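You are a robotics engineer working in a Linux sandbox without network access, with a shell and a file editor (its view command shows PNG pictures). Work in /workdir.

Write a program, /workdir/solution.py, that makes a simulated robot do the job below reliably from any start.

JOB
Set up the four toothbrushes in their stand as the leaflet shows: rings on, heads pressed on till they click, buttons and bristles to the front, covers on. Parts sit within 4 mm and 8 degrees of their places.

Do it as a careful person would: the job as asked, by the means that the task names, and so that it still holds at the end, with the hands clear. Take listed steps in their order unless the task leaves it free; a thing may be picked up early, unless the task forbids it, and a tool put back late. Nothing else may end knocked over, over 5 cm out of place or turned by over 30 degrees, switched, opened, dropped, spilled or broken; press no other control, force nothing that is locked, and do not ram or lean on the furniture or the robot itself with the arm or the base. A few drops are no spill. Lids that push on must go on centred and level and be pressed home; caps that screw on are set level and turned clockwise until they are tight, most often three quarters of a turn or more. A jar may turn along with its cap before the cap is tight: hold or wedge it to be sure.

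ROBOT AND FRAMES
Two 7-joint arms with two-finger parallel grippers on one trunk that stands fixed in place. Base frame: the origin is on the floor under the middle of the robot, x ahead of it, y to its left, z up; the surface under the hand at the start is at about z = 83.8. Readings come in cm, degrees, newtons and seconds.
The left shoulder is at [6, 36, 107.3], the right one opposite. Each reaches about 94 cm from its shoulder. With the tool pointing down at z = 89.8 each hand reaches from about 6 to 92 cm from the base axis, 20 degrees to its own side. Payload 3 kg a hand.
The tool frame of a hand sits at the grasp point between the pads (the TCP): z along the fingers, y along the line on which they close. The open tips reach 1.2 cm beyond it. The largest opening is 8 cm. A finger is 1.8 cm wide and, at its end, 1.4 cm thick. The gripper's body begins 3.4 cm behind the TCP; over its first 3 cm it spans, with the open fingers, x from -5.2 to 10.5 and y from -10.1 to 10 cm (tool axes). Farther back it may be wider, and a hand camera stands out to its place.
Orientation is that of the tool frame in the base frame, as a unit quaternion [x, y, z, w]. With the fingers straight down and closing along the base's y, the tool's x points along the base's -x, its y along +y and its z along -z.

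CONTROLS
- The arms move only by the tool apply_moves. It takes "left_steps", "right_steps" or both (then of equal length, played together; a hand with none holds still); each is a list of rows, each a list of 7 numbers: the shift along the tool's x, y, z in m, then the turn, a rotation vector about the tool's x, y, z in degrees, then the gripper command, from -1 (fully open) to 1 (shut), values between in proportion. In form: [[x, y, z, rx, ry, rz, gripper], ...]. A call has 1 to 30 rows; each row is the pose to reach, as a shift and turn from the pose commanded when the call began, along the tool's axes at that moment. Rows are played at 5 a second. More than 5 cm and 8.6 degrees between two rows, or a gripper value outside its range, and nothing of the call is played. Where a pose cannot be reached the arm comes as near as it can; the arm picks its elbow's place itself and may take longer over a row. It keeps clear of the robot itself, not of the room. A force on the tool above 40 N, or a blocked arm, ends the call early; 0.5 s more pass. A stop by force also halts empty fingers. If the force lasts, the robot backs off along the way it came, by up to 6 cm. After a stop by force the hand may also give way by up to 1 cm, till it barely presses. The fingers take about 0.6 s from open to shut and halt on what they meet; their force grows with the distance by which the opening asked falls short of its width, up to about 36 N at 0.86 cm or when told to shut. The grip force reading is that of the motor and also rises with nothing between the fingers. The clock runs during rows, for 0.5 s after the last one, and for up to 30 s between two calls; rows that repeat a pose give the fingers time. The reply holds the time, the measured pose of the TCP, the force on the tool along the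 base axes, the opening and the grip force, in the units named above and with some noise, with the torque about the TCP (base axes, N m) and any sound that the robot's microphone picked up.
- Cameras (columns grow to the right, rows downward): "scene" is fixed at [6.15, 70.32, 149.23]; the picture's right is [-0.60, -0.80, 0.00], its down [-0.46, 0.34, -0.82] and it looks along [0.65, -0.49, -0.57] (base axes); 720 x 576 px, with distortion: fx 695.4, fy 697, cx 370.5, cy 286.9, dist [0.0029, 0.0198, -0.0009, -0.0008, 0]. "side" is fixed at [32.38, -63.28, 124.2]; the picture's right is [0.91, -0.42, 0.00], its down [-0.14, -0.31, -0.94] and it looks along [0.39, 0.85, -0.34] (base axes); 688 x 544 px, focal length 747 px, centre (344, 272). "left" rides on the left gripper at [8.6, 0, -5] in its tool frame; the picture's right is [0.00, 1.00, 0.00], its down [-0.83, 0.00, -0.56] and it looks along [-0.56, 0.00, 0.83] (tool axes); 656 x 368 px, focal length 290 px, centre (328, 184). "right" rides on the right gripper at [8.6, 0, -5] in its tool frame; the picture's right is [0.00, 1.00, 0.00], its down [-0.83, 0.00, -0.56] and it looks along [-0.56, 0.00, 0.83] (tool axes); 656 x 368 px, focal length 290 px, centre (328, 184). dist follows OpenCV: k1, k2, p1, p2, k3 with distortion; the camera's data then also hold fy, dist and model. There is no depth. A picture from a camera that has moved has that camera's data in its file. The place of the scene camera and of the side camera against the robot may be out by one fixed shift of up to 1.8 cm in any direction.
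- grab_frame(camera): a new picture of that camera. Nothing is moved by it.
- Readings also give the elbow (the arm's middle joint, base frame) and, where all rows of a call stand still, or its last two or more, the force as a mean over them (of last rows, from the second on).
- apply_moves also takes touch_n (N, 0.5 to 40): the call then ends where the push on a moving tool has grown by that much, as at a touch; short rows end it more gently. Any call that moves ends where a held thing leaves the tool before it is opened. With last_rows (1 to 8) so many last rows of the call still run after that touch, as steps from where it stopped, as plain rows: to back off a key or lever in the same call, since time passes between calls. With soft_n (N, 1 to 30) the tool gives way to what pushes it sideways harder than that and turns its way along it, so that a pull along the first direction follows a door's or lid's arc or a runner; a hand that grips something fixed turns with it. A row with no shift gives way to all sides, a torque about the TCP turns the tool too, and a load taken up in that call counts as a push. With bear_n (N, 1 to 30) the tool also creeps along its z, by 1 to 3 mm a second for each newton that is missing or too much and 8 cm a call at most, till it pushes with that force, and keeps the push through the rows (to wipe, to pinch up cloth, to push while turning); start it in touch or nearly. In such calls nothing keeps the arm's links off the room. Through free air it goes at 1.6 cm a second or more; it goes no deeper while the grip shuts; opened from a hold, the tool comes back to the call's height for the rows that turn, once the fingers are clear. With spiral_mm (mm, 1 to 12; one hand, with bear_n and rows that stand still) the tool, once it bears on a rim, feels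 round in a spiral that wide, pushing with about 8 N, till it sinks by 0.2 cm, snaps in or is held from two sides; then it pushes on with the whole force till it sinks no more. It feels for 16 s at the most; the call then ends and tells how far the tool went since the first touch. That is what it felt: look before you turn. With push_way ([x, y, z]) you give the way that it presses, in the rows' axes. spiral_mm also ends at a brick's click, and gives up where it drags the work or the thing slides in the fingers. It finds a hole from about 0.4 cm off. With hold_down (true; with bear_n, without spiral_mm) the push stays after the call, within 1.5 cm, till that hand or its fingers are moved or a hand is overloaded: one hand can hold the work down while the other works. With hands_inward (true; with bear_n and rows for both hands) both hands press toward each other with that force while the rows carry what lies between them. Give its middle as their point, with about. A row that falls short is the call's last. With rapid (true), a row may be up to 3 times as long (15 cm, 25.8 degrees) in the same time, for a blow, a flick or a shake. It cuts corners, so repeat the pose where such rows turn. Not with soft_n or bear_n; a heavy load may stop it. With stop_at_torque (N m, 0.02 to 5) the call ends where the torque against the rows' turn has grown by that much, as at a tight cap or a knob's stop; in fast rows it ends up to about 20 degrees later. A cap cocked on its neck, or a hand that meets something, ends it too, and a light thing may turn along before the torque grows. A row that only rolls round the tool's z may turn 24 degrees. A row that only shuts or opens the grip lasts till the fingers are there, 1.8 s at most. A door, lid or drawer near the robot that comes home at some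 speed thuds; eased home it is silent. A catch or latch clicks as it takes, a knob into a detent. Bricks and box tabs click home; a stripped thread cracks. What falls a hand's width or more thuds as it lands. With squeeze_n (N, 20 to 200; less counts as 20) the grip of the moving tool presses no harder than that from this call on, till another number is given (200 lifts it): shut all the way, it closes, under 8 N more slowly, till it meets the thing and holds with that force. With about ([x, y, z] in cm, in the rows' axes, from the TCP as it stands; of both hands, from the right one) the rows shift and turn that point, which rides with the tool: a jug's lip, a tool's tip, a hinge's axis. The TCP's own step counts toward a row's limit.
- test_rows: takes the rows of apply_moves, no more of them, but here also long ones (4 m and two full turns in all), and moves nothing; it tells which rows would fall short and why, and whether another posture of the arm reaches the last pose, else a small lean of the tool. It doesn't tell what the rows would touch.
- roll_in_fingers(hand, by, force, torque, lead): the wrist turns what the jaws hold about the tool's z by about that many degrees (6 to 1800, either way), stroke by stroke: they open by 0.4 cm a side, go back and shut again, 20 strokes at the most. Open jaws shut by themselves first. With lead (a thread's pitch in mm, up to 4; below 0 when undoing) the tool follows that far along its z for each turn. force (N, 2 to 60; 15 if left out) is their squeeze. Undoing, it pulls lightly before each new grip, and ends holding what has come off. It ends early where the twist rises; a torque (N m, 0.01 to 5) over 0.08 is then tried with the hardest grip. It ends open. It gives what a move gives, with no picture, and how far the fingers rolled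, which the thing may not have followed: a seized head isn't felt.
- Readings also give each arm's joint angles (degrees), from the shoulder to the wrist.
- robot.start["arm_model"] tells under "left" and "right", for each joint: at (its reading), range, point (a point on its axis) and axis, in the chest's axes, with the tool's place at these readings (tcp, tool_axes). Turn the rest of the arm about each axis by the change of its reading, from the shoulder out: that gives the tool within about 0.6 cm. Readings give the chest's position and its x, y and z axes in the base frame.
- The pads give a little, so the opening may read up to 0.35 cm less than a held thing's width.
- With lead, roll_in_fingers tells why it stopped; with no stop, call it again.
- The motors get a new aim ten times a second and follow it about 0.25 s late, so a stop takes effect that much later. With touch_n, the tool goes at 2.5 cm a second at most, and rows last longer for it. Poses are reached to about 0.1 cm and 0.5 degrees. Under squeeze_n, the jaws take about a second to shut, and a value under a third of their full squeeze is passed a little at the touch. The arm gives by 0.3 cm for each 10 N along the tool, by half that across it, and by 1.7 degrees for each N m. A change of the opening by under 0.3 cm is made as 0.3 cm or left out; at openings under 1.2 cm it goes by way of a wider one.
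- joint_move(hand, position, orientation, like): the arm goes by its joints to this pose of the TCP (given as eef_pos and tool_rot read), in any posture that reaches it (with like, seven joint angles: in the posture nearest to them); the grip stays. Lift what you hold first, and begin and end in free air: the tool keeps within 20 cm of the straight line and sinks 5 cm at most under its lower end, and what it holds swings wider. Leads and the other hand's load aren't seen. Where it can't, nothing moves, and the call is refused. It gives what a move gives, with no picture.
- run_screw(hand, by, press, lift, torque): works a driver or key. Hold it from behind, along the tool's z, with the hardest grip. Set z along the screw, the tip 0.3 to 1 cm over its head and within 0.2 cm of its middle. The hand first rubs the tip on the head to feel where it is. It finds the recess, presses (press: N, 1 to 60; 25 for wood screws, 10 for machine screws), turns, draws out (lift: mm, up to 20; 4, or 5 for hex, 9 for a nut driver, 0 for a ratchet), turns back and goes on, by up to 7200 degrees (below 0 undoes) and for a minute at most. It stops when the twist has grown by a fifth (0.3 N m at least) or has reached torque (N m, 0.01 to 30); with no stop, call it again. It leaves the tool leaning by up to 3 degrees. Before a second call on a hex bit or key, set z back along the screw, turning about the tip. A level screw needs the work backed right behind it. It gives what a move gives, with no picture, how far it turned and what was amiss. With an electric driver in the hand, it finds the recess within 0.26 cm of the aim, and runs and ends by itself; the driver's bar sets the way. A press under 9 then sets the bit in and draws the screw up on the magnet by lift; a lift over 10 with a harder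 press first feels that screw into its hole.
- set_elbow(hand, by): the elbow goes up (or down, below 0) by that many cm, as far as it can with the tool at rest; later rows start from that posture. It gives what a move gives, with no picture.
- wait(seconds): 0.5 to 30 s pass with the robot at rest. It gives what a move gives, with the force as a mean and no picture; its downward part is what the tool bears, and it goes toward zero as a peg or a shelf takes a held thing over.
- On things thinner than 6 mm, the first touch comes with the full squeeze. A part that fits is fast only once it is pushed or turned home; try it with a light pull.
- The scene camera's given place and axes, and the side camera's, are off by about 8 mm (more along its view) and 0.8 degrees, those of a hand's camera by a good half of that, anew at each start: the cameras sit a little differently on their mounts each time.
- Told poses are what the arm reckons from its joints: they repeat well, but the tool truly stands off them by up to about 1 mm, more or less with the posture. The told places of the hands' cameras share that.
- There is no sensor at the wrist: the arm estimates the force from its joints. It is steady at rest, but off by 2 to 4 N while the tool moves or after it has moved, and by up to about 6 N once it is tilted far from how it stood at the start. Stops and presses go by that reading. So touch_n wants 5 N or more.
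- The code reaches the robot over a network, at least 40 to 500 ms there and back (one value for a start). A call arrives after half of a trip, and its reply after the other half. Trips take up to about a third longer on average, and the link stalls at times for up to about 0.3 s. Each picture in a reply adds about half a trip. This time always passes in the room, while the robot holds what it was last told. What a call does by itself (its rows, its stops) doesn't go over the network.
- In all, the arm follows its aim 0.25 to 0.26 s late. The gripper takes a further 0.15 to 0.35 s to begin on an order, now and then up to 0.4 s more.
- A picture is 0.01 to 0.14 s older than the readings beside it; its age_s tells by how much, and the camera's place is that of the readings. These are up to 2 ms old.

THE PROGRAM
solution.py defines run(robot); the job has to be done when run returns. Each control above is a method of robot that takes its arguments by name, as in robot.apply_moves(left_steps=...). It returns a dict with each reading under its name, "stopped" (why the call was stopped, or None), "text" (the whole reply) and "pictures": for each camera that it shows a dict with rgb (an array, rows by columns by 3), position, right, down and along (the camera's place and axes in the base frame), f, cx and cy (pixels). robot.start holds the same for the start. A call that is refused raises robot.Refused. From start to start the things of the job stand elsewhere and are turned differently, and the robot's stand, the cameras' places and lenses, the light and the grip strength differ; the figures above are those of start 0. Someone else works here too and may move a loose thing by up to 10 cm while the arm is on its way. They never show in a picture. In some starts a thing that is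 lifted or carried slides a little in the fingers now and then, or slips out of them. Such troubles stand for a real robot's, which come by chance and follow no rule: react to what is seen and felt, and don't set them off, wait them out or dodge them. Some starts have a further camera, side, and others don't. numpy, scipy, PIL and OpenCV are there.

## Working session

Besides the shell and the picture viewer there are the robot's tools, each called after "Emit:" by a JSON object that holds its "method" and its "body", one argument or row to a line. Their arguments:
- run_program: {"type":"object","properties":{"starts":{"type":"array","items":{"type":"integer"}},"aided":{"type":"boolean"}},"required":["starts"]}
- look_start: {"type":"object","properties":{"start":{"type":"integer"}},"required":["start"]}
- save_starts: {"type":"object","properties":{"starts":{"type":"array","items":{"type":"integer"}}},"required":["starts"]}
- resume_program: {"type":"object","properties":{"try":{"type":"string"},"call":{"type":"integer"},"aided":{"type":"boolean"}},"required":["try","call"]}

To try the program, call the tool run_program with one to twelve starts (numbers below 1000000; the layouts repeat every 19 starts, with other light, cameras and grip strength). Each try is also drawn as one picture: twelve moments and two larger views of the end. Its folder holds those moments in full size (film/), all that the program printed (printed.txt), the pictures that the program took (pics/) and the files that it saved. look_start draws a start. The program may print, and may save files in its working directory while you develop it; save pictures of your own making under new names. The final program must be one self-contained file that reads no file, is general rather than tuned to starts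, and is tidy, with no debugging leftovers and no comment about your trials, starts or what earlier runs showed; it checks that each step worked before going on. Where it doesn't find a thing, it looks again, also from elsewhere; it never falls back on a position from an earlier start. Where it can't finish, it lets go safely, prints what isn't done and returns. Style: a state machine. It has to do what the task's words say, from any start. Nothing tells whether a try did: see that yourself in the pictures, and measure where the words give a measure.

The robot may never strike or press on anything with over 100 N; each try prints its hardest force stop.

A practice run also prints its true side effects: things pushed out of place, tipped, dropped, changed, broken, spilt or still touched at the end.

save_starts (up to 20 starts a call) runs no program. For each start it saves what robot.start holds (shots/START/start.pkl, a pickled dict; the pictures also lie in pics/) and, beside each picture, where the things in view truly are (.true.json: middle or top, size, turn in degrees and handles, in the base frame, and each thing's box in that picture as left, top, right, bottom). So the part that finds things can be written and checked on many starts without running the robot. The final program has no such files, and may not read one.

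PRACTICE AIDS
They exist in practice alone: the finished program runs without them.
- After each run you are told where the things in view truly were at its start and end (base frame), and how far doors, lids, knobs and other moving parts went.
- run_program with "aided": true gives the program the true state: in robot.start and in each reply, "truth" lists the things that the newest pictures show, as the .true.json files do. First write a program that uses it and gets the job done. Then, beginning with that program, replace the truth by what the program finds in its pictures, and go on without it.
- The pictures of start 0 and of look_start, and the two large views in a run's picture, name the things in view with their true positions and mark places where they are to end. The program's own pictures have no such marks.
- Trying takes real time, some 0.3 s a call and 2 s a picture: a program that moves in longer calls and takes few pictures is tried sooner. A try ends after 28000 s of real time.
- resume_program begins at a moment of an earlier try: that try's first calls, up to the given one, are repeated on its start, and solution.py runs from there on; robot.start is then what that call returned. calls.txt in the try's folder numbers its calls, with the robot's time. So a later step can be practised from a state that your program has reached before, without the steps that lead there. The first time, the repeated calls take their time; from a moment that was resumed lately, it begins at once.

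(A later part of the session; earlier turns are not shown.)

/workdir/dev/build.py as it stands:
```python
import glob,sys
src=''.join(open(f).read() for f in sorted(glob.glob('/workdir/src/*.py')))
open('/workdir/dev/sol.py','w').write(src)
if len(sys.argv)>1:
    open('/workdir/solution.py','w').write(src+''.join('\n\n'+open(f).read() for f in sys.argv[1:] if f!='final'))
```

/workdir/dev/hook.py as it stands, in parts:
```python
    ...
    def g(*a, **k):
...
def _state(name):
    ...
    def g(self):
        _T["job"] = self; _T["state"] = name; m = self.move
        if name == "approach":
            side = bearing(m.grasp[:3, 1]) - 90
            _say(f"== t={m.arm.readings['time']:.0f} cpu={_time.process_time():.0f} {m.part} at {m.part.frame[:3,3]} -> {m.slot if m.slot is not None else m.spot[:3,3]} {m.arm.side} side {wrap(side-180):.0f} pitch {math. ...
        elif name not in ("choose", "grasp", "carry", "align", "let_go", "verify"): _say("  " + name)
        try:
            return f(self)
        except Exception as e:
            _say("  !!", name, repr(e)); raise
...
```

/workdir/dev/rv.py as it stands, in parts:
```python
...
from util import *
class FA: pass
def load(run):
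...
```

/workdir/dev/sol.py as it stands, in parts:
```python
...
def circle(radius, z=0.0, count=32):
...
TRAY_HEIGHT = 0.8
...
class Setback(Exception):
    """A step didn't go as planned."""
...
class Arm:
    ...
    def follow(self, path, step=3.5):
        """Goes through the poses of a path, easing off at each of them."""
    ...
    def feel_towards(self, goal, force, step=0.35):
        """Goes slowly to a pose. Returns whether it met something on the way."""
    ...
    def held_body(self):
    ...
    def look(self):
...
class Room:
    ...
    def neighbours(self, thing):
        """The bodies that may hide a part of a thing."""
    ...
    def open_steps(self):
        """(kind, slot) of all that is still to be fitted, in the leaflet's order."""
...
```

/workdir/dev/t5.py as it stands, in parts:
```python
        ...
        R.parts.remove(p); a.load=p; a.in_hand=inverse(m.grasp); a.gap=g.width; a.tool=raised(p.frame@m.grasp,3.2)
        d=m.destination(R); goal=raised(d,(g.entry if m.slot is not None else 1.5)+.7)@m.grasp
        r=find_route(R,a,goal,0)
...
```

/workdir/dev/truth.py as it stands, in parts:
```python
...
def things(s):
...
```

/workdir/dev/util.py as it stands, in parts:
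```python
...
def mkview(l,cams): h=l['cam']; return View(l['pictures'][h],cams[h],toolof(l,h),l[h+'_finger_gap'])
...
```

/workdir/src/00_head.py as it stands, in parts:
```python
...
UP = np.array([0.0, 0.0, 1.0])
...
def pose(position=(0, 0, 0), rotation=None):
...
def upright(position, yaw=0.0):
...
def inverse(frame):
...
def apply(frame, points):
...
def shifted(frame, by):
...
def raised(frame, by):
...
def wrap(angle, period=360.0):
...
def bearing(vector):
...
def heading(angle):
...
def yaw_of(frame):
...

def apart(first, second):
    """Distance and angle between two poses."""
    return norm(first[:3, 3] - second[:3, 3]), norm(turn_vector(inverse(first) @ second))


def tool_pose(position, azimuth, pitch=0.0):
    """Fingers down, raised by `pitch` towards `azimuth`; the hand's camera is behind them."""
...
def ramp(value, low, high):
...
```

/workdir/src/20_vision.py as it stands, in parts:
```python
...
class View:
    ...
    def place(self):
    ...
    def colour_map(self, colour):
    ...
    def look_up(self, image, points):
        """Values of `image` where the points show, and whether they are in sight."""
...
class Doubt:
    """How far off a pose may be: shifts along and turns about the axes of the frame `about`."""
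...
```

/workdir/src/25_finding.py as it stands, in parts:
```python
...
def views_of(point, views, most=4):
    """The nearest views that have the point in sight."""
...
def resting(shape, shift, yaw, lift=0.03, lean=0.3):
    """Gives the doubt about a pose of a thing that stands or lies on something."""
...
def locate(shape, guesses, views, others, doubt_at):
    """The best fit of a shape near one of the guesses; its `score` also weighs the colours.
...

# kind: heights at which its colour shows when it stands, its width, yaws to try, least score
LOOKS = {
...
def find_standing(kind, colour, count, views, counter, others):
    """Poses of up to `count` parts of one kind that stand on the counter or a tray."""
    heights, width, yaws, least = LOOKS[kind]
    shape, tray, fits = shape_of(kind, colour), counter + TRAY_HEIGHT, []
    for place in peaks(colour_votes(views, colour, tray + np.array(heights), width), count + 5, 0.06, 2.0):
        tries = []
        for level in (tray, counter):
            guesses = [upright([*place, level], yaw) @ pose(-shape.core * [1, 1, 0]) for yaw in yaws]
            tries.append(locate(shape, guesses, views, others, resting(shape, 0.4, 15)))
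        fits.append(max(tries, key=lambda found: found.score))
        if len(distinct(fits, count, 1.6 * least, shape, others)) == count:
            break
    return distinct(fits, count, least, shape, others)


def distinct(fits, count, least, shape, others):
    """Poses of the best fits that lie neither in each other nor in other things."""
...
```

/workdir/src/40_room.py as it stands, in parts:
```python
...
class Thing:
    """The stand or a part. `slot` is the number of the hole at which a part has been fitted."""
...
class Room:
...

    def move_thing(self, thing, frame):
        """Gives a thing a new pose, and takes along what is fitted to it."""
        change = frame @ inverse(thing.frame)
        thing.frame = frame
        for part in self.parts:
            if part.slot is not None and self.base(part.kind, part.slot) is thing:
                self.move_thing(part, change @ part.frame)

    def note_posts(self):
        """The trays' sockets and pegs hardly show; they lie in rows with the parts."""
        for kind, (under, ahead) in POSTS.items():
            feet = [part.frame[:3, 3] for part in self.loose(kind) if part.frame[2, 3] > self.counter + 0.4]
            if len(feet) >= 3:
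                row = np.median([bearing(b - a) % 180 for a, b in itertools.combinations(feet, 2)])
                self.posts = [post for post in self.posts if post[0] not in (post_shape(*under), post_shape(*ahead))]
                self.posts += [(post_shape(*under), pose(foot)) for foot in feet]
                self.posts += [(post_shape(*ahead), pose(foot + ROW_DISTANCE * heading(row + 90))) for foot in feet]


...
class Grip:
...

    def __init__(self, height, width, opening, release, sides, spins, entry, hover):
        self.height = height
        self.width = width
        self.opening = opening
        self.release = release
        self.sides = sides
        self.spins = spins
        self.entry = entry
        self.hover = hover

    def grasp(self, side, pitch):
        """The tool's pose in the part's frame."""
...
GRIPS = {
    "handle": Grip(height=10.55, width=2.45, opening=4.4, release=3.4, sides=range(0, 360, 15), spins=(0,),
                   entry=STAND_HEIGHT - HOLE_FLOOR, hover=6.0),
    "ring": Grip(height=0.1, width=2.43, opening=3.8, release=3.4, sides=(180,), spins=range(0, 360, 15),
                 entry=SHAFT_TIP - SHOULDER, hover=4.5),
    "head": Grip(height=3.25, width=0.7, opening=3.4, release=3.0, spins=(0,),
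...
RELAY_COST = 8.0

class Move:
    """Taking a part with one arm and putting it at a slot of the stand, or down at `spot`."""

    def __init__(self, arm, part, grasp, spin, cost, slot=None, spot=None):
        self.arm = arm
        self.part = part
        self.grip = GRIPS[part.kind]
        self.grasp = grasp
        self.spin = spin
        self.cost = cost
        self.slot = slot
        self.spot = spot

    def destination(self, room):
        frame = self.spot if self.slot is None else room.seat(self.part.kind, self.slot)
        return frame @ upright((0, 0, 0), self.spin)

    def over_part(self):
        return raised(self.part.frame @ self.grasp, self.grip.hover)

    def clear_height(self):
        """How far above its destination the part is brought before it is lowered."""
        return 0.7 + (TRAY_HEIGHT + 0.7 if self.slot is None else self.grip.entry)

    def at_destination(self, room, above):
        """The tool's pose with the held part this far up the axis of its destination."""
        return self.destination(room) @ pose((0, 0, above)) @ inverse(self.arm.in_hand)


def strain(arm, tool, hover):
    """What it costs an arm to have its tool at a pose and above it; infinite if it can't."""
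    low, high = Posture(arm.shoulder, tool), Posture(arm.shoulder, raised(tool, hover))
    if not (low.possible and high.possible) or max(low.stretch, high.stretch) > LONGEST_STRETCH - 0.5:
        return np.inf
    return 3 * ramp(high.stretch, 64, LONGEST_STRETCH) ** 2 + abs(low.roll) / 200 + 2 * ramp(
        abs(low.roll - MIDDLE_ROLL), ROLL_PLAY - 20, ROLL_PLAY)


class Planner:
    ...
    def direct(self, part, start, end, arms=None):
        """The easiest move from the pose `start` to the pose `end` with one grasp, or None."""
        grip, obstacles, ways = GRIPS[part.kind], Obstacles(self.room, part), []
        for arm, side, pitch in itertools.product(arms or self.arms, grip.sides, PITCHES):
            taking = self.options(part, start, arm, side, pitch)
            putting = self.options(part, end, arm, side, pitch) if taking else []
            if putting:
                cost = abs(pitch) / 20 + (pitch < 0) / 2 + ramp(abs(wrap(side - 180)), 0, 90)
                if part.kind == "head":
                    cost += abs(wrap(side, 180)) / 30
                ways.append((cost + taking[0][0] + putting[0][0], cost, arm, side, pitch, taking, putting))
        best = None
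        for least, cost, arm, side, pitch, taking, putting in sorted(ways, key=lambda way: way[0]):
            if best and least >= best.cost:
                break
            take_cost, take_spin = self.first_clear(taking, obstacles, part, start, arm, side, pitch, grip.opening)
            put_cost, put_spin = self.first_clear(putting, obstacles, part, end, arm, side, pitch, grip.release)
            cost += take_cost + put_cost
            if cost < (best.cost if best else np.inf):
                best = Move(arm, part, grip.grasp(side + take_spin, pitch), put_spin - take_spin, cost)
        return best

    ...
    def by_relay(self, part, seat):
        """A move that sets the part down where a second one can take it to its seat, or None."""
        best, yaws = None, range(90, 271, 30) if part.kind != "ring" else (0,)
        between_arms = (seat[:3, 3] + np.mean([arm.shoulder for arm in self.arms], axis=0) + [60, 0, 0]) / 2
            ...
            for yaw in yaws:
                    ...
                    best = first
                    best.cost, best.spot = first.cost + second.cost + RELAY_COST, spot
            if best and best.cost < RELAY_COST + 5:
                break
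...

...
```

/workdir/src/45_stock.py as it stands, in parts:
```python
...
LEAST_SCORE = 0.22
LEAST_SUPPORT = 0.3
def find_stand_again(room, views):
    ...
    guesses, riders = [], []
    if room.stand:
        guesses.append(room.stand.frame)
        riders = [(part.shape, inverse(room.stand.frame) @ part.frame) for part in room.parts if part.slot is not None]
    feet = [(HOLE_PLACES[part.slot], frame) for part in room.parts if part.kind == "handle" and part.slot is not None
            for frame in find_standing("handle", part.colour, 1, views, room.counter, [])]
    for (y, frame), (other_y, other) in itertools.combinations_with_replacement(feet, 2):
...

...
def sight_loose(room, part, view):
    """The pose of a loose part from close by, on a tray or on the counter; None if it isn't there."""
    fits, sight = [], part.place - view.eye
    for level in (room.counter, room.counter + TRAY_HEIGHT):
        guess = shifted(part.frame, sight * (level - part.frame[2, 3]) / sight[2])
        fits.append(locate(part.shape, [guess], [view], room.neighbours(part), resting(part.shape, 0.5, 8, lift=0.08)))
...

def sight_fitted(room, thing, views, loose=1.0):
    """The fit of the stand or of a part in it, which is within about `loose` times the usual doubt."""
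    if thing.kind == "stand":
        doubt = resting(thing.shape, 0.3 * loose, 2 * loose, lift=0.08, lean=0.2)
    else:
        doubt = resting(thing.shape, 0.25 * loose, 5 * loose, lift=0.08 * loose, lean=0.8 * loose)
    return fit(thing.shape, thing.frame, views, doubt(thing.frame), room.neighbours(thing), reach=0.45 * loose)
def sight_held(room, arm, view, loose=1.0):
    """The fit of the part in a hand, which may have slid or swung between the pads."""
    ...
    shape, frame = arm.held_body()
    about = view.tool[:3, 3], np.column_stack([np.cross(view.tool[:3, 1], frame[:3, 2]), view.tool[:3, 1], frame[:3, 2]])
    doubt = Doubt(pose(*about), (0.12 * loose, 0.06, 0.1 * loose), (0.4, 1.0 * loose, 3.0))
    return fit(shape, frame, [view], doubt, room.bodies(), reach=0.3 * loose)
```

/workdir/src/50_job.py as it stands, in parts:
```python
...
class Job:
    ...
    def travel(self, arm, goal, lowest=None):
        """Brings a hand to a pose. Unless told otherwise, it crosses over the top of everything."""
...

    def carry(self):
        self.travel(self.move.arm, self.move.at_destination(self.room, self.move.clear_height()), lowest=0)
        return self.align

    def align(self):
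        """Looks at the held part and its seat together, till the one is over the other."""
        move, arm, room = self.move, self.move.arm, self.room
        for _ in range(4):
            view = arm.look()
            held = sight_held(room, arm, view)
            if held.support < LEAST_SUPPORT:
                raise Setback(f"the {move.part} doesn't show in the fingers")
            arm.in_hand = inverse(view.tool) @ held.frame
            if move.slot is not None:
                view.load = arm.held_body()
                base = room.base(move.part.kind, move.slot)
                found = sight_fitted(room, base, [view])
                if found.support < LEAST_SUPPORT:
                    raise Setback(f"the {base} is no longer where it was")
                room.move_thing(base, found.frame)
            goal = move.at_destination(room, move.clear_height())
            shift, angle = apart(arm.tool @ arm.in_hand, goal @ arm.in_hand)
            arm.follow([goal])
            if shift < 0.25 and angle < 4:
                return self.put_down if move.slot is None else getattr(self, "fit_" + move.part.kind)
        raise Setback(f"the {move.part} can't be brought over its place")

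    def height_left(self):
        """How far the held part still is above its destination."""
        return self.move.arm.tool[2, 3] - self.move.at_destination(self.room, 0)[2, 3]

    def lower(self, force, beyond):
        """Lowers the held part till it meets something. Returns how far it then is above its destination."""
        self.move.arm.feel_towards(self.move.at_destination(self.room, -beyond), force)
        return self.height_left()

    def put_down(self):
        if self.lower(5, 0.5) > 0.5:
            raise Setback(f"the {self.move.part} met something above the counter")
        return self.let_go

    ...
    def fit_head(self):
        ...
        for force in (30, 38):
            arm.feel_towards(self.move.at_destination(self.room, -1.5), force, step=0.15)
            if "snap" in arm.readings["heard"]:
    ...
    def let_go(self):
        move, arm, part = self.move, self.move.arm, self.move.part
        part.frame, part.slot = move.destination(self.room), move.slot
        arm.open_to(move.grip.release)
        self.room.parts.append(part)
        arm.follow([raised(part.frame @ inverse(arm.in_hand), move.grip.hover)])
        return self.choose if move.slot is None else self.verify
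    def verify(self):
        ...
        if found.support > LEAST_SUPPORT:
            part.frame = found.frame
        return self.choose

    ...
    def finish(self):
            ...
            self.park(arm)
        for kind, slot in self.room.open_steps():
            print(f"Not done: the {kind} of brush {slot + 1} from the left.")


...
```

View /tmp/v.png

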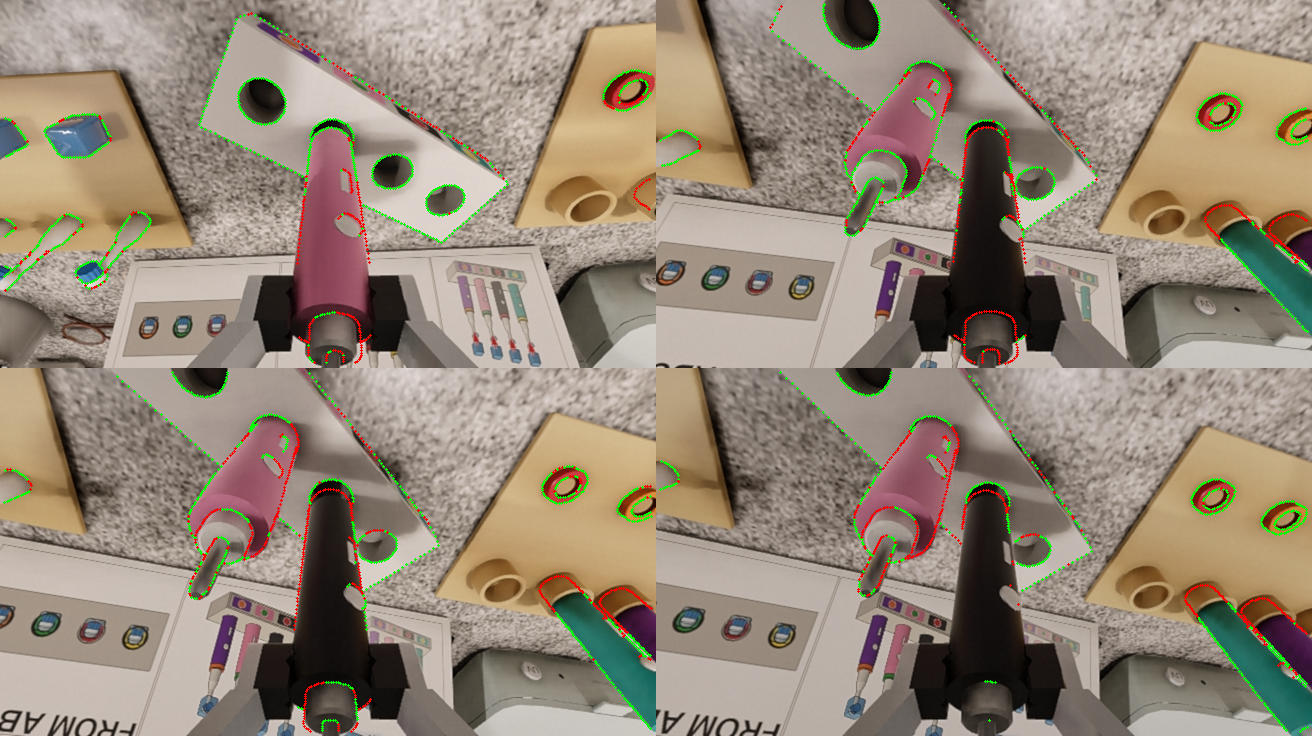

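```bash
cd /workdir && python3 - <<'E'
p='/workdir/src/00_head.py'; s=open(p).read()
s=s.replace('''def apart(first''','''def levelled(frame, height=0.0):
    """The upright pose that has the same yaw, and the same point at this height up its axis."""
    return upright(apply(frame, (0, 0, height)) - UP * height, yaw_of(frame))


def apart(first''')
open(p,'w').write(s)
p='/workdir/src/45_stock.py'; s=open(p).read()
a=s.index("    about = view.tool"); b=s.index("    doubt = Doubt(pose(*about)")
s=s[:a]+'''    about = tool_pose(view.tool[:3, 3], bearing(view.tool[:3, 1]) - 90)
'''+s[b:].replace("pose(*about)","about")
s=s.replace("lean=0.2)","lean=0.1)").replace("lean=0.8 * loose","lean=0.5 * loose")
s=s.replace('''    if room.stand:
        room.move_thing(room.stand, frame)
    else:
        room.stand = Thing("stand", "white", frame)
''','''    if room.stand:
        room.shift_thing(room.stand, frame)
    else:
        room.stand = Thing("stand", "white", upright([*frame[:2, 3], room.counter], yaw_of(frame)))
''')
s=s.replace('''        guess = shifted(part.frame, sight''','''        guess = shifted(levelled(part.frame), sight''')
open(p,'w').write(s)
p='/workdir/src/40_room.py'; s=open(p).read()
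a=s.index("    def move_thing"); b=s.index("    def note_posts")
s=s[:a]+'''    def shift_thing(self, thing, seen):
        """Takes a thing, with what is fitted to it, over the place where it was seen."""
        frame = levelled(seen, thing.shape.corners[:, 2].max())
        frame[2, 3] = thing.frame[2, 3]
        change, thing.frame = frame @ inverse(thing.frame), frame
        for part in self.parts:
            if part.slot is not None and self.base(part.kind, part.slot) is thing:
                self.shift_thing(part, change @ part.frame)

'''+s[b:]
a=s.index("class Move:"); b=s.index("def strain")
s=s[:a]+'''class Move:
    """Taking a part with one arm to the pose `target`: at a slot of the stand, or on the counter."""

    def __init__(self, arm, part, grasp, target, cost):
        self.arm = arm
        self.part = part
        self.grip = GRIPS[part.kind]
        self.grasp = grasp
        self.target = target
        self.cost = cost
        self.slot = None

    def over_part(self):
        return raised(self.part.frame @ self.grasp, self.grip.hover)

    def at_target(self, above):
        """The tool's pose with the held part this far above its target."""
        return raised(self.target, above) @ inverse(self.arm.in_hand)

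    def over_target(self):
        return self.at_target(0.7 + (TRAY_HEIGHT + 0.7 if self.slot is None else self.grip.entry))

    def before_target(self):
        """Where the held part doesn't hide its seat, and shows against something else."""
        tool = self.over_target()
        return shifted(tool, heading(bearing(tool[:3, 1]) + 90) * self.grip.aside)


'''+s[b:]
s=s.replace("best = Move(arm, part, grip.grasp(side + take_spin, pitch), put_spin - take_spin, cost)",
"""target = end @ upright((0, 0, 0), put_spin - take_spin)
                best = Move(arm, part, grip.grasp(side + take_spin, pitch), target, cost)""")
s=s.replace("best.cost, best.spot = first.cost + second.cost + RELAY_COST, spot","best.cost += second.cost + RELAY_COST")
s=s.replace("sides, spins, entry, hover):","sides, spins, entry, hover, aside=0.0):").replace("        self.hover = hover\n","        self.hover = hover\n        self.aside = aside\n")
s=s.replace("HOLE_FLOOR, hover=6.0)","HOLE_FLOOR, hover=6.0, aside=1.2)")
s=s.replace("+ ramp(abs(wrap(side - 180)), 0, 90)","+ 3 * ramp(abs(wrap(side - 180)), 0, 60)").replace('''                if part.kind == "head":
                    cost += abs(wrap(side, 180)) / 30
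''','')
open(p,'w').write(s)
p='/workdir/src/50_job.py'; s=open(p).read()
a=s.index("    def carry(self)"); b=s.index("    def put_down(self)")
s=s[:a]+'''    def carry(self):
        self.travel(self.move.arm, self.move.before_target(), lowest=0)
        return self.align

    def align(self):
        """Looks at the held part and its seat together, and brings the one over the other."""
        move, arm, room = self.move, self.move.arm, self.room
        for _ in range(4):
            view = arm.look()
            held = sight_held(room, arm, view)
            if held.support < LEAST_SUPPORT:
                raise Setback(f"the {move.part} doesn't show in the fingers")
            arm.in_hand = inverse(view.tool) @ held.frame
            if move.slot is not None:
                view.load = arm.held_body()
                self.sight_seat(view)
            if np.all(np.less(apart(view.tool @ arm.in_hand, move.before_target() @ arm.in_hand), (0.5, 5))):
                arm.follow([move.over_target()])
                return self.put_down if move.slot is None else getattr(self, "fit_" + move.part.kind)
            arm.follow([move.before_target()])
        raise Setback(f"the {move.part} can't be brought over its place")

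    def sight_seat(self, view):
        move, room = self.move, self.room
        base, seat = room.base(move.part.kind, move.slot), room.seat(move.part.kind, move.slot)
        found = sight_fitted(room, base, [view])
        if found.support < LEAST_SUPPORT:
            raise Setback(f"the {base} is no longer where it was")
        seen = levelled(found.frame @ inverse(base.frame) @ seat, move.grip.entry)
        room.shift_thing(base, found.frame)
        turned = yaw_of(room.seat(move.part.kind, move.slot)) - yaw_of(move.target)
        move.target = upright(seen[:3, 3], yaw_of(move.target) + wrap(turned, 360 / len(move.grip.spins)))

    def height_left(self):
        """How far the held part still is above its target."""
        return self.move.arm.tool[2, 3] - self.move.at_target(0)[2, 3]

    def lower(self, force, beyond):
        """Lowers the held part till it meets something. Returns how far it then is above its target."""
        self.move.arm.feel_towards(self.move.at_target(-beyond), force)
        return self.height_left()

'''+s[b:]
s=s.replace("self.move.at_destination(self.room, -1.5)","self.move.at_target(-1.5)")
s=s.replace('''        part.frame, part.slot = move.destination(self.room), move.slot
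''','''        part.frame, part.slot = move.target.copy(), move.slot
        if move.slot is not None:
            part.frame[2, 3] = self.room.seat(part.kind, move.slot)[2, 3]
''').replace("raised(part.frame @ inverse(arm.in_hand), move.grip.hover)","move.at_target(move.grip.hover)")
s=s.replace("            part.frame = found.frame\n        return self.choose","            self.room.shift_thing(part, found.frame)\n        return self.choose")
open(p,'w').write(s)
p='/workdir/dev/hook.py'; s=open(p).read()
s=s.replace("m.spot[:3,3]","m.target[:3,3]")
open(p,'w').write(s)
p='/workdir/dev/t5.py'; s=open(p).read()
s=s.replace("d=m.destination(R); goal=raised(d,(g.entry if m.slot is not None else 1.5)+.7)@m.grasp","d=m.target; goal=m.before_target()")
open(p,'w').write(s)
E
python3 dev/build.py dev/hook.py; export OMP_NUM_THREADS=1; python3 dev/t5.py 0 9
```

```text
Traceback (most recent call last):
  File "/workdir/dev/t5.py", line 39, in <module>
    r=find_route(R,a,hov,Obstacles(R).top+3)
  File "/workdir/dev/sol.py", line 1160, in find_route
    ends = [(end[:3, 3], 0.7 * min(1.0, obstacles.in_passing(arm, end)) - 0.1) for end in (start, goal)]
                                        ~~~~~~~~~~~~~~~~~~~~^^^^^^^^^^
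  File "/workdir/dev/sol.py", line 1153, in in_passing
    least = min(self.from_arm(arm, tool, arm.span), tool[2, 3] - FINGER_TIP - self.room.counter - TRAY_HEIGHT)
                                         ^^^^^^^^
AttributeError: 'FA' object has no attribute 'span'
```

Emit:
{"method": "run_program", "body": {
  "starts": [0],
  "aided": true
}}

```text
start 0: the program ran to its end; ended at 210 s after 87 calls; force stops 0; side effects: none; picture: runs/013_start0/film.png
truly, at the start (base frame, cm): toothbrush stand middle [68.2, 21.4, 85.6], turned -124.0 degrees; teal toothbrush handle middle [74.4, 46.4, 92.0], turned -89.0 degrees; yellow marker ring middle [65.3, 52.8, 85.0], turned -89.0 degrees; blue brush cover middle [66.3, 1.3, 85.8], turned -91.0 degrees; black toothbrush handle middle [74.1, 59.6, 92.0], turned -89.0 degrees; red marker ring middle [65.5, 39.6, 85.0], turned -89.0 degrees; blue brush cover middle [66.2, -5.3, 85.8], turned -91.0 degrees; pink toothbrush handle middle [74.5, 39.8, 92.0], turned -89.0 degrees; green marker ring middle [65.1, 59.4, 85.0], turned -89.0 degrees; blue brush cover middle [65.0, -13.8, 85.8], turned 74.0 degrees; purple toothbrush handle middle [74.2, 53.0, 92.0], turned -89.0 degrees; orange marker ring middle [65.4, 46.2, 85.0], turned -89.0 degrees; blue brush cover middle [66.1, -18.5, 85.8], turned -91.0 degrees; white brush head middle [75.2, 1.2, 88.2], turned -91.0 degrees; white brush head middle [75.2, -5.5, 88.2], turned -51.0 degrees; white brush head middle [75.1, -12.0, 88.2], turned -121.0 degrees
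truly, at the end (base frame, cm): toothbrush stand middle [68.2, 21.4, 85.6], turned -124.0 degrees; teal toothbrush handle middle [72.4, 27.7, 92.1], turned -124.0 degrees; yellow marker ring middle [65.3, 52.8, 85.0], turned -89.0 degrees; blue brush cover middle [66.3, 1.3, 85.8], turned -91.0 degrees; black toothbrush handle middle [69.7, 23.6, 92.1], turned -123.0 degrees; red marker ring middle [65.5, 39.6, 85.0], turned -89.0 degrees; blue brush cover middle [66.2, -5.3, 85.8], turned -91.0 degrees; pink toothbrush handle middle [66.9, 19.3, 92.1], turned -124.0 degrees; green marker ring middle [65.1, 59.4, 85.0], turned -89.0 degrees; blue brush cover middle [65.0, -13.8, 85.8], turned 74.0 degrees; purple toothbrush handle middle [64.1, 15.2, 92.1], turned -123.0 degrees; orange marker ring middle [65.4, 46.2, 85.0], turned -89.0 degrees; blue brush cover middle [66.1, -18.5, 85.8], turned -91.0 degrees; white brush head middle [75.2, 1.2, 88.2], turned -91.0 degrees; white brush head middle [75.2, -5.5, 88.2], turned -51.0 degrees; white brush head middle [75.1, -12.0, 88.2], turned -121.0 degrees
Setback: the fingers met something on their way down to the red ring.
Not done: the ring of brush 1 from the left.
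Not done: the ring of brush 2 from the left.
Not done: the ring of brush 3 from the left.
Not done: the ring of brush 4 from the left.
Not done: the head of brush 1 from the left.
Not done: the head of brush 2 from the left.
Not done: the head of brush 3 from the left.
Not done: the head of brush 4 from the left.
Not done: the cover of brush 1 from the left.
Not done: the cover of brush 2 from the left.
Not done: the cover of brush 3 from the left.
Not done: the cover of brush 4 from the left.
```

```bash
cd /workdir && sed -i 's/^class FA:$/class FA:\n    span=property(lambda s:s.gap)/' dev/t5.py; cut -c1-200 runs/013_start0/dev.txt | tail -n +3; python3 dev/rv.py 013 24
```

```text
== t=59 cpu=42 black handle at [74.11 59.52 84.6 ] -> 1 left side 0 pitch 0 cost 1.4
    sight_loose #12 black handle d [ 0.1  -0.05 -0.05] -0 err [ 0.08 -0.11 -0.  ] -1 lean 0.3/0
      play t=105.5 {'touch_n': 6} n=18 at [74.22 59.5  96.34] left [ 0.06 -0.    0.04] F [-1.4 -1.   0.3] gap 4.39 heard '' 
    sight_held #13 black handle s 0.54/228 d [0.04 0.05 0.08] [ 1.04  0.22 -0.19] err [ 0.07 -0.12 -0.03] -1 lean 1.0/1
    sight_fitted #13 stand s 0.91/337 d [ 0.03 -0.03 -0.03] -0 err [ 0.08 -0.06 -0.03] 0 lean 0.1/0
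  fit_handle
      play t=118.6 {'touch_n': 6} n=11 at [69.67 23.64 96.36] left [0.09 0.06 0.38] F [-0.2 -0.9  1. ] gap 2.45 heard '' stopped in row 11 (left hand): the force on the tool changed by as much as was 
    sight_fitted #14 black handle s 0.75/181 d [ 0.1   0.08 -0.03] 1 err [ 0.04 -0.11  0.02] -0 lean 0.1/0
== t=122 cpu=43 teal handle at [74.42 46.31 84.59] -> 0 left side 0 pitch 0 cost 2.5
    sight_loose #15 teal handle d [ 0.13  0.02 -0.1 ] 0 err [ 0.1  -0.09 -0.06] 0 lean 0.4/0
      play t=131.4 {'touch_n': 6} n=18 at [74.5  46.2  96.26] left [ 0.03 -0.1   0.02] F [-0.3 -0.5 -0.1] gap 4.36 heard '' 
    sight_held #16 teal handle s 0.87/237 d [-0.08  0.24  0.11] [ 1.64  0.21 -0.6 ] err [ 0.05 -0.12 -0.06] -0 lean 1.5/1
    sight_fitted #16 stand s 0.93/291 d [ 0.01 -0.01 -0.02] -0 err [ 0.09 -0.07 -0.02] 0 lean 0.1/0
  fit_handle
      play t=142.4 {'touch_n': 6} n=11 at [72.52 27.65 96.34] left [ 0.03 -0.01  0.39] F [-0.3 -0.4  0.6] gap 2.45 heard '' stopped in row 11 (left hand): the force on the tool changed by as much as w
    sight_fitted #17 teal handle s 0.91/181 d [ 0.01 -0.03 -0.02] -0 err [ 0.04 -0.16  0.03] -0 lean 0.2/0
== t=145 cpu=44 pink handle at [74.5  39.73 84.62] -> 2 left side 0 pitch 0 cost 1.1
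    sight_loose #18 pink handle d [ 0.11 -0.05 -0.07] -1 err [ 0.11 -0.11 -0.01] -0 lean 0.1/0
      play t=154.1 {'touch_n': 6} n=17 at [74.65 39.68 96.31] left [ 0.05 -0.01  0.02] F [ 0.2 -0.2  0.3] gap 4.36 heard '' 
    sight_held #19 pink handle s 0.86/248 d [-0.11  0.18  0.05] [ 1.31 -0.    0.8 ] err [ 0.06 -0.12  0.02] 0 lean 1.5/1
    sight_fitted #19 stand s 0.83/257 d [-0.01 -0.01 -0.01] 0 err [ 0.08 -0.08 -0.01] 0 lean 0.1/0
  fit_handle
      play t=165.3 {'touch_n': 6} n=11 at [67.09 19.29 96.4 ] left [ 0.09 -0.03  0.4 ] F [0.3 0.4 1.1] gap 2.45 heard '' stopped in row 11 (left hand): the force on the tool changed by as much as was 
    sight_fitted #20 pink handle s 0.79/183 d [0.19 0.02 0.  ] 1 err [ 0.13 -0.05  0.05] 1 lean 0.4/0
== t=168 cpu=45 purple handle at [74.22 52.92 84.64] -> 3 left side 0 pitch 0 cost 1.2
    sight_loose #21 purple handle d [ 0.16 -0.04 -0.13] -0 err [ 0.17 -0.1  -0.04] -1 lean 0.1/0
      play t=178.4 {'touch_n': 6} n=18 at [74.36 52.95 96.21] left [-0.01  0.04 -0.05] F [ 0.  -0.7  0.1] gap 4.46 heard '' 
    sight_held #22 purple handle s 0.85/225 d [0.02 0.08 0.07] [ 0.73 -0.19  0.33] err [ 0.02 -0.14 -0.03] -0 lean 0.7/1
    sight_fitted #22 stand s 0.77/205 d [ 0.    0.05 -0.01] -0 err [ 0.08 -0.03 -0.01] 0 lean 0.0/0
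  fit_handle
      play t=191.4 {'touch_n': 6} n=11 at [64.14 15.21 96.29] left [0.01 0.01 0.37] F [0.  0.1 0.1] gap 2.45 heard '' stopped in row 11 (left hand): the force on the tool changed by as much as was ask
    sight_fitted #23 purple handle s 0.90/181 d [ 0.04  0.   -0.  ] 0 err [ 0.04 -0.05  0.05] -1 lean 0.1/0
== t=194 cpu=48 red ring at [65.53 39.54 84.61] -> 1 left side -180 pitch 0 cost 0.7
    sight_loose #24 red ring d [ 0.47  0.   -0.57] -5 err [ 0.51 -0.06 -0.59] 0 lean 0.3/0
      play t=205.1 {'touch_n': 6} n=14 at [65.97 39.51 85.85] left [-0.04 -0.03  0.5 ] F [-0.5 -0.1 -0.1] gap 3.74 heard '' stopped in row 14 (left hand): the force on the tool changed by as much as w
  !! grasp Setback('the fingers met something on their way down to the red ring')
  recover
end t=210 cpu=48 pics=25 setbacks=1
```

View /tmp/v.png

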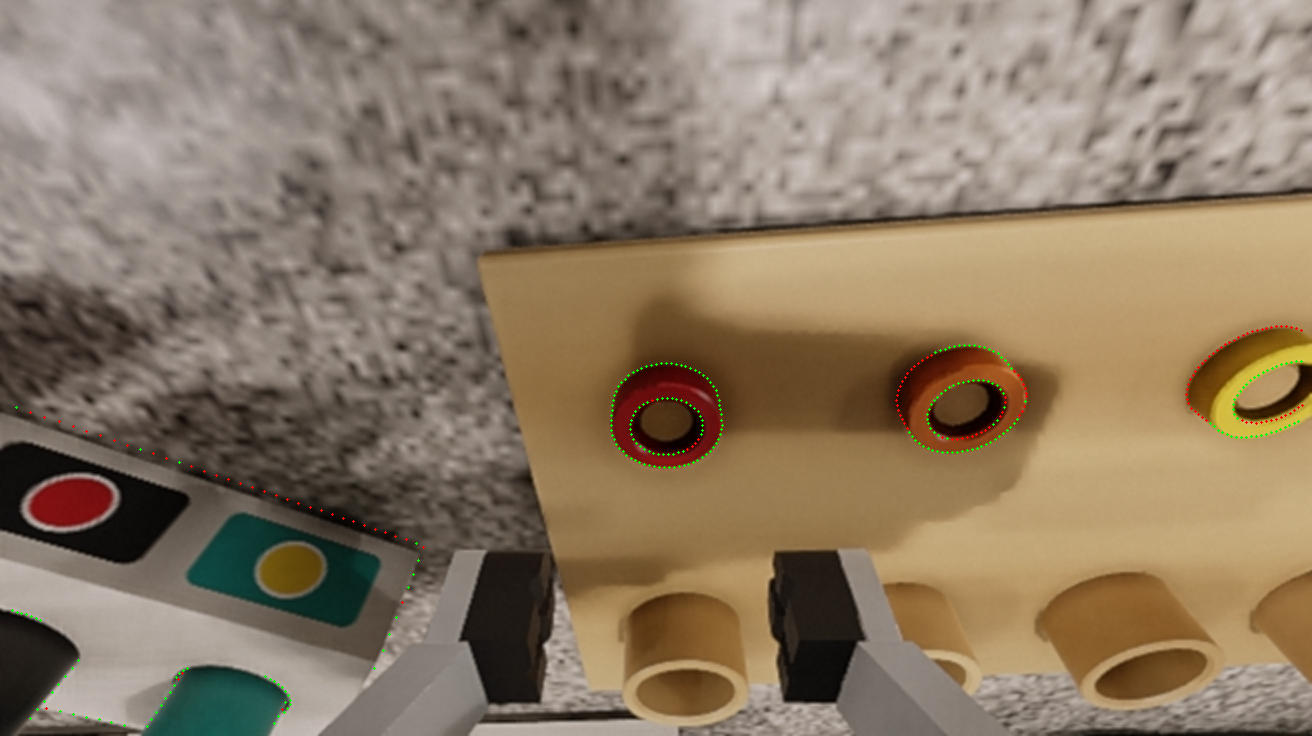

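```bash
cd /workdir && python3 - <<'E'
p='/workdir/src/25_finding.py'; s=open(p).read()
a=s.index("        tries = []"); b=s.index("        if len(distinct(fits, count, 1.6")
s=s[:a]+'''        foot = [*place, level_at(place, views, counter)]
        guesses = [upright(foot, yaw) @ pose(-shape.core * [1, 1, 0]) for yaw in yaws]
        fits.append(locate(shape, guesses, views, others, resting(shape, 0.4, 15)))
'''+s[b:]
s=s.replace('''# kind: heights at which''','''def level_at(place, views, counter):
    """The height of what a thing at this place stands on: a tray, if its colour shows round it."""
    around = circle(2.3, counter + TRAY_HEIGHT) + [place[0], place[1], 0]
    shown = [view.look_up(view.colour_map("tray"), around) for view in views_of(around.mean(0), views)]
    share = sum(values[seen].sum() for values, seen in shown) / (sum(seen.sum() for _, seen in shown) + 1)
    return counter + TRAY_HEIGHT * (share > 0.35)


# kind: heights at which''')
open(p,'w').write(s)
p='/workdir/src/45_stock.py'; s=open(p).read()
a=s.index("    fits, sight = [], part.place"); b=s.index("def sight_fitted")
s=s[:a]+'''    sight, rise = part.place - view.eye, level_at(part.place, [view], room.counter) - part.frame[2, 3]
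    guess = shifted(levelled(part.frame), sight * rise / sight[2])
    found = locate(part.shape, [guess], [view], room.neighbours(part), resting(part.shape, 0.5, 8))
    return found.frame if found.score > LEAST_SCORE else None


'''+s[b:]
s=s.replace("(0.4, 1.0 * loose, 3.0)","(0.8, 1.0 * loose, 3.0)")
open(p,'w').write(s)
E
python3 dev/build.py dev/hook.py; export OMP_NUM_THREADS=1; cat > /tmp/t.py <<'E'
import sys; sys.path.insert(0,'/workdir/dev')
from util import *
from truth import things
D=pickle.load(open('dev/prep.pkl','rb'))
for s in D:
    cams,free,cloud=D[s]; T=things(s)
    L=pickle.load(open(f'runs/005_start{s}/log.pkl','rb')); V=[mkview(l,cams) for l in L]
    def sh(place):
        around = circle(2.3, 84.6) + [place[0], place[1], 0]
        shown = [view.look_up(view.colour_map("tray"), around) for view in views_of(around.mean(0), V)]
        return sum(values[seen].sum() for values, seen in shown) / (sum(seen.sum() for _, seen in shown) + 1)
    print(s,np.array([sh(t['centre']) for t in T]).round(2),np.sort([sh(p) for p in free[::20]])[-5:].round(2))
E
python3 /tmp/t.py
```

```text
1 [0.74 0.74 0.76 0.78 0.68 0.66 0.69 0.82 0.88 0.9  0.89 0.99 0.99 0.99 0.96 0.  ] [0.45 0.46 0.57 0.61 0.61]
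2 [0.77 0.77 0.79 0.78 0.76 0.78 0.78 0.83 0.89 0.88 0.89 0.97 0.99 0.96 0.99 0.  ] [0.38 0.38 0.41 0.52 0.53]
5 [0.82 0.84 0.82 0.75 0.77 0.63 0.59 0.65 0.88 0.88 0.88 0.99 0.99 0.98 0.97 0.  ] [0.41 0.45 0.52 0.54 0.62]
9 [0.65 0.74 0.79 0.79 0.68 0.66 0.7  0.74 0.89 0.88 0.86 0.99 0.99 0.99 0.95 0.01] [0.39 0.41 0.45 0.47 0.56]
12 [0.7  0.73 0.79 0.79 0.76 0.73 0.63 0.69 0.9  0.87 0.88 0.97 0.93 0.98 0.98 0.  ] [0.48 0.49 0.5  0.52 0.56]
15 [0.58 0.79 0.78 0.78 0.7  0.73 0.76 0.84 0.9  0.88 0.88 0.95 0.99 0.98 0.91 0.  ] [0.46 0.47 0.47 0.48 0.53]
17 [0.81 0.77 0.76 0.76 0.74 0.77 0.72 0.75 0.88 0.88 0.87 0.99 0.93 0.99 0.99 0.  ] [0.51 0.51 0.52 0.54 0.58]
18 [0.73 0.81 0.76 0.76 0.69 0.73 0.76 0.84 0.86 0.88 0.87 0.99 0.99 0.99 0.98 0.  ] [0.5  0.52 0.56 0.59 0.62]
```

```bash
cd /workdir && sed -i 's/(share > 0.35)/(share > 0.45)/' src/25_finding.py && python3 - <<'E'
p='/workdir/src/50_job.py'; s=open(p).read()
s=s.replace('''        for kind, slot in self.room.open_steps():
            print(f"Not done: the {kind} of brush {slot + 1} from the left.")
''','''        left = [f"{kind} {slot + 1}" for kind, slot in self.room.open_steps()]
        print(f"Not done (brushes counted from the left): {', '.join(left)}." if left else "All four brushes are set up.")
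''')
open(p,'w').write(s)
E
python3 dev/build.py dev/hook.py
```

```text
(no output)
```

Emit:
{"method": "run_program", "body": {
  "starts": [0,1,9],
  "aided": true
}}

```text
start 0: the program ran to its end; ended at 110 s after 36 calls; force stops 0; side effects: none; picture: runs/014_start0/film.png
truly, at the start (base frame, cm): toothbrush stand middle [68.2, 21.4, 85.6], turned -124.0 degrees; teal toothbrush handle middle [74.4, 46.4, 92.0], turned -89.0 degrees; yellow marker ring middle [65.3, 52.8, 85.0], turned -89.0 degrees; blue brush cover middle [66.3, 1.3, 85.8], turned -91.0 degrees; black toothbrush handle middle [74.1, 59.6, 92.0], turned -89.0 degrees; red marker ring middle [65.5, 39.6, 85.0], turned -89.0 degrees; blue brush cover middle [66.2, -5.3, 85.8], turned -91.0 degrees; pink toothbrush handle middle [74.5, 39.8, 92.0], turned -89.0 degrees; green marker ring middle [65.1, 59.4, 85.0], turned -89.0 degrees; blue brush cover middle [65.0, -13.8, 85.8], turned 74.0 degrees; purple toothbrush handle middle [74.2, 53.0, 92.0], turned -89.0 degrees; orange marker ring middle [65.4, 46.2, 85.0], turned -89.0 degrees; blue brush cover middle [66.1, -18.5, 85.8], turned -91.0 degrees; white brush head middle [75.2, 1.2, 88.2], turned -91.0 degrees; white brush head middle [75.2, -5.5, 88.2], turned -51.0 degrees; white brush head middle [75.1, -12.0, 88.2], turned -121.0 degrees
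truly, at the end (base frame, cm): toothbrush stand middle [68.2, 21.4, 85.6], turned -124.0 degrees; teal toothbrush handle middle [74.4, 46.4, 92.0], turned -89.0 degrees; yellow marker ring middle [65.3, 52.8, 85.0], turned -89.0 degrees; blue brush cover middle [66.3, 1.3, 85.8], turned -91.0 degrees; black toothbrush handle middle [74.1, 59.6, 92.0], turned -89.0 degrees; red marker ring middle [65.5, 39.6, 85.0], turned -89.0 degrees; blue brush cover middle [66.2, -5.3, 85.8], turned -91.0 degrees; pink toothbrush handle middle [74.5, 39.8, 92.0], turned -89.0 degrees; green marker ring middle [65.1, 59.4, 85.0], turned -89.0 degrees; blue brush cover middle [65.0, -13.8, 85.8], turned 74.0 degrees; purple toothbrush handle middle [74.2, 53.0, 92.0], turned -89.0 degrees; orange marker ring middle [65.4, 46.2, 85.0], turned -89.0 degrees; blue brush cover middle [66.1, -18.5, 85.8], turned -91.0 degrees; white brush head middle [75.2, 1.2, 88.2], turned -91.0 degrees; white brush head middle [75.2, -5.5, 88.2], turned -51.0 degrees; white brush head middle [75.1, -12.0, 88.2], turned -121.0 degrees
Setback: the fingers met something on their way down to the black handle.
Not done (brushes counted from the left): handle 1, handle 2, handle 3, handle 4, ring 1, ring 2, ring 3, ring 4, head 1, head 2, head 3, head 4, cover 1, cover 2, cover 3, cover 4.

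start 1: the program ran to its end; ended at 106 s after 37 calls; force stops 0; side effects: none; picture: runs/014_start1/film.png
truly, at the start (base frame, cm): toothbrush stand middle [78.5, 7.2, 85.6], turned -78.0 degrees; teal toothbrush handle middle [78.3, 31.1, 92.0], turned -85.0 degrees; yellow marker ring middle [68.8, 36.9, 85.0], turned -85.0 degrees; blue brush cover middle [69.9, -11.3, 85.8], turned -93.0 degrees; black toothbrush handle middle [77.2, 44.3, 92.0], turned -85.0 degrees; red marker ring middle [70.0, 23.7, 85.0], turned -85.0 degrees; blue brush cover middle [67.6, -18.7, 85.8], turned -159.0 degrees; pink toothbrush handle middle [78.9, 24.5, 92.0], turned -85.0 degrees; green marker ring middle [68.2, 43.5, 85.0], turned -85.0 degrees; blue brush cover middle [67.4, -26.0, 85.8], turned -56.0 degrees; purple toothbrush handle middle [77.8, 37.7, 92.0], turned -85.0 degrees; orange marker ring middle [69.4, 30.3, 85.0], turned -85.0 degrees; blue brush cover middle [69.0, -31.1, 85.8], turned -93.0 degrees; white brush head middle [78.8, -11.7, 88.2], turned -93.0 degrees; white brush head middle [78.5, -18.4, 88.2], turned -53.0 degrees; white brush head middle [78.2, -24.9, 88.2], turned -123.0 degrees
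truly, at the end (base frame, cm): toothbrush stand middle [78.5, 7.2, 85.6], turned -78.0 degrees; teal toothbrush handle middle [78.3, 31.1, 92.0], turned -85.0 degrees; yellow marker ring middle [68.8, 36.9, 85.0], turned -85.0 degrees; blue brush cover middle [69.9, -11.3, 85.8], turned -93.0 degrees; black toothbrush handle middle [77.2, 44.3, 92.0], turned -85.0 degrees; red marker ring middle [70.0, 23.7, 85.0], turned -85.0 degrees; blue brush cover middle [67.6, -18.7, 85.8], turned -159.0 degrees; pink toothbrush handle middle [78.9, 24.5, 92.0], turned -85.0 degrees; green marker ring middle [68.2, 43.5, 85.0], turned -85.0 degrees; blue brush cover middle [67.4, -26.0, 85.8], turned -56.0 degrees; purple toothbrush handle middle [77.8, 37.7, 92.0], turned -85.0 degrees; orange marker ring middle [69.4, 30.3, 85.0], turned -85.0 degrees; blue brush cover middle [69.0, -31.1, 85.8], turned -93.0 degrees; white brush head middle [78.8, -11.7, 88.2], turned -93.0 degrees; white brush head middle [78.5, -18.4, 88.2], turned -53.0 degrees; white brush head middle [78.2, -24.9, 88.2], turned -123.0 degrees
Setback: the fingers met something on their way down to the purple handle.
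Not done (brushes counted from the left): handle 1, handle 2, handle 3, handle 4, ring 1, ring 2, ring 3, ring 4, head 1, head 2, head 3, head 4, cover 1, cover 2, cover 3, cover 4.

start 9: the program ran to its end; ended at 102 s after 33 calls; force stops 0; side effects: none; picture: runs/014_start9/film.png
truly, at the start (base frame, cm): toothbrush stand middle [73.9, 5.1, 85.6], turned 2.0 degrees; teal toothbrush handle middle [76.9, 30.7, 92.0], turned -88.0 degrees; yellow marker ring middle [67.7, 37.1, 85.0], turned -88.0 degrees; blue brush cover middle [69.5, -13.3, 85.8], turned -85.0 degrees; black toothbrush handle middle [76.6, 43.9, 92.0], turned -88.0 degrees; red marker ring middle [68.1, 23.9, 85.0], turned -88.0 degrees; blue brush cover middle [70.1, -19.9, 85.8], turned -85.0 degrees; pink toothbrush handle middle [77.1, 24.1, 92.0], turned -88.0 degrees; green marker ring middle [67.6, 43.7, 85.0], turned -88.0 degrees; blue brush cover middle [70.0, -28.5, 85.8], turned 101.0 degrees; purple toothbrush handle middle [76.7, 37.3, 92.0], turned -88.0 degrees; orange marker ring middle [67.9, 30.5, 85.0], turned -88.0 degrees; blue brush cover middle [71.3, -33.0, 85.8], turned -85.0 degrees; white brush head middle [78.3, -12.5, 88.2], turned -85.0 degrees; white brush head middle [79.0, -19.1, 88.2], turned -45.0 degrees; white brush head middle [79.6, -25.6, 88.2], turned -115.0 degrees
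truly, at the end (base frame, cm): toothbrush stand middle [73.9, 5.1, 85.6], turned 2.0 degrees; teal toothbrush handle middle [76.9, 30.7, 92.0], turned -88.0 degrees; yellow marker ring middle [67.7, 37.1, 85.0], turned -88.0 degrees; blue brush cover middle [69.5, -13.3, 85.8], turned -85.0 degrees; black toothbrush handle middle [76.6, 43.9, 92.0], turned -88.0 degrees; red marker ring middle [68.1, 23.9, 85.0], turned -88.0 degrees; blue brush cover middle [70.1, -19.9, 85.8], turned -85.0 degrees; pink toothbrush handle middle [77.1, 24.1, 92.0], turned -88.0 degrees; green marker ring middle [67.6, 43.7, 85.0], turned -88.0 degrees; blue brush cover middle [70.0, -28.5, 85.8], turned 101.0 degrees; purple toothbrush handle middle [76.7, 37.3, 92.0], turned -88.0 degrees; orange marker ring middle [67.9, 30.5, 85.0], turned -88.0 degrees; blue brush cover middle [71.3, -33.0, 85.8], turned -85.0 degrees; white brush head middle [78.3, -12.5, 88.2], turned -85.0 degrees; white brush head middle [79.0, -19.1, 88.2], turned -45.0 degrees; white brush head middle [79.6, -25.6, 88.2], turned -115.0 degrees
Setback: the purple handle is no longer where it was.
Not done (brushes counted from the left): handle 1, handle 2, handle 3, handle 4, ring 1, ring 2, ring 3, ring 4, head 1, head 2, head 3, head 4, cover 1, cover 2, cover 3, cover 4.
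```

```bash
cd /workdir; cut -c1-220 runs/014_start*/dev.txt; python3 dev/rv.py 014_start9 12
```

```text
  survey
    take_stock #11 missing [] st[68.3 21.4 83.8]146 ha[74.4 46.3 84.6]181 ha[74.1 59.5 84.6]181 ha[74.5 39.7 84.6]182 ha[74.2 52.9 84.6]180 ri[65.3 52.8 84.6]14 ri[65.5 39.5 84.6]24 ri[65.1 59.4 84.6]16 ri[65.4 46.1 84.7
== t=59 cpu=35 black handle at [74.1  59.51 84.62] -> 1 left side 0 pitch 0 cost 1.4
    sight_loose #12 black handle d [ 0.82 -0.04 -0.82] -1 err [ 0.72 -0.09 -0.75] -1 lean 0.7/0
    sight_loose #13 black handle d [-0.01 -0.03  0.01] -0 err [ 0.73 -0.11 -0.73] -1 lean 0.7/0
      play t=105.4 {'touch_n': 6} n=18 at [74.84 59.5  96.1 ] left [ 0.05 -0.01  0.53] F [-1.9 -1.   0.2] gap 4.39 heard '' stopped in row 18 (left hand): the force on the tool changed by as much as was asked; the comman
  !! grasp Setback('the fingers met something on their way down to the black handle')
  recover
end t=110 cpu=35 pics=14 setbacks=1
  survey
    take_stock #11 missing [] st[78.2  7.2 83.8]192 ha[78.2 31.  84.6]185 ha[77.1 44.2 84.6]187 ha[78.8 24.4 84.6]183 ha[77.7 37.6 84.6]185 ri[68.7 36.8 84.6]8 ri[69.8 23.7 84.7]13 ri[68.1 43.4 84.6]353 ri[69.3 30.3 84.6
== t=56 cpu=32 purple handle at [77.65 37.65 84.59] -> 3 left side 0 pitch 30 cost 2.3
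    sight_loose #12 purple handle d [ 1.05  0.27 -0.72] 4 err [ 0.92  0.13 -0.69] 4 lean 0.7/0
    sight_loose #13 purple handle d [-0.    0.12  0.01] 1 err [ 0.94  0.23 -0.68] 5 lean 0.9/0
      play t=99.5 {'touch_n': 6} n=18 at [78.78 37.71 96.5 ] left [ 0.02 -0.15  0.59] F [-0.1 -1.3  1.4] gap 4.4 heard '' stopped in row 18 (left hand): the force on the tool changed by as much as was asked; the commande
  !! grasp Setback('the fingers met something on their way down to the purple handle')
  recover
end t=106 cpu=33 pics=14 setbacks=1
  survey
    take_stock #11 missing [] st[74.   5.1 83.8]272 ha[77.  30.9 84.6]183 ha[76.7 44.  84.5]183 ha[77.2 24.2 84.6]179 ha[76.7 37.4 84.6]183 ri[67.8 37.2 84.6]354 ri[68.2 24.  84.6]359 ri[67.6 43.8 84.6]355 ri[68.  30.6 8
== t=58 cpu=32 purple handle at [76.75 37.42 84.6 ] -> 3 left side -90 pitch 25 cost 5.2
    sight_loose #12 purple handle None
  !! approach Setback('the purple handle is no longer where it was')
  recover
end t=102 cpu=33 pics=13 setbacks=1
```

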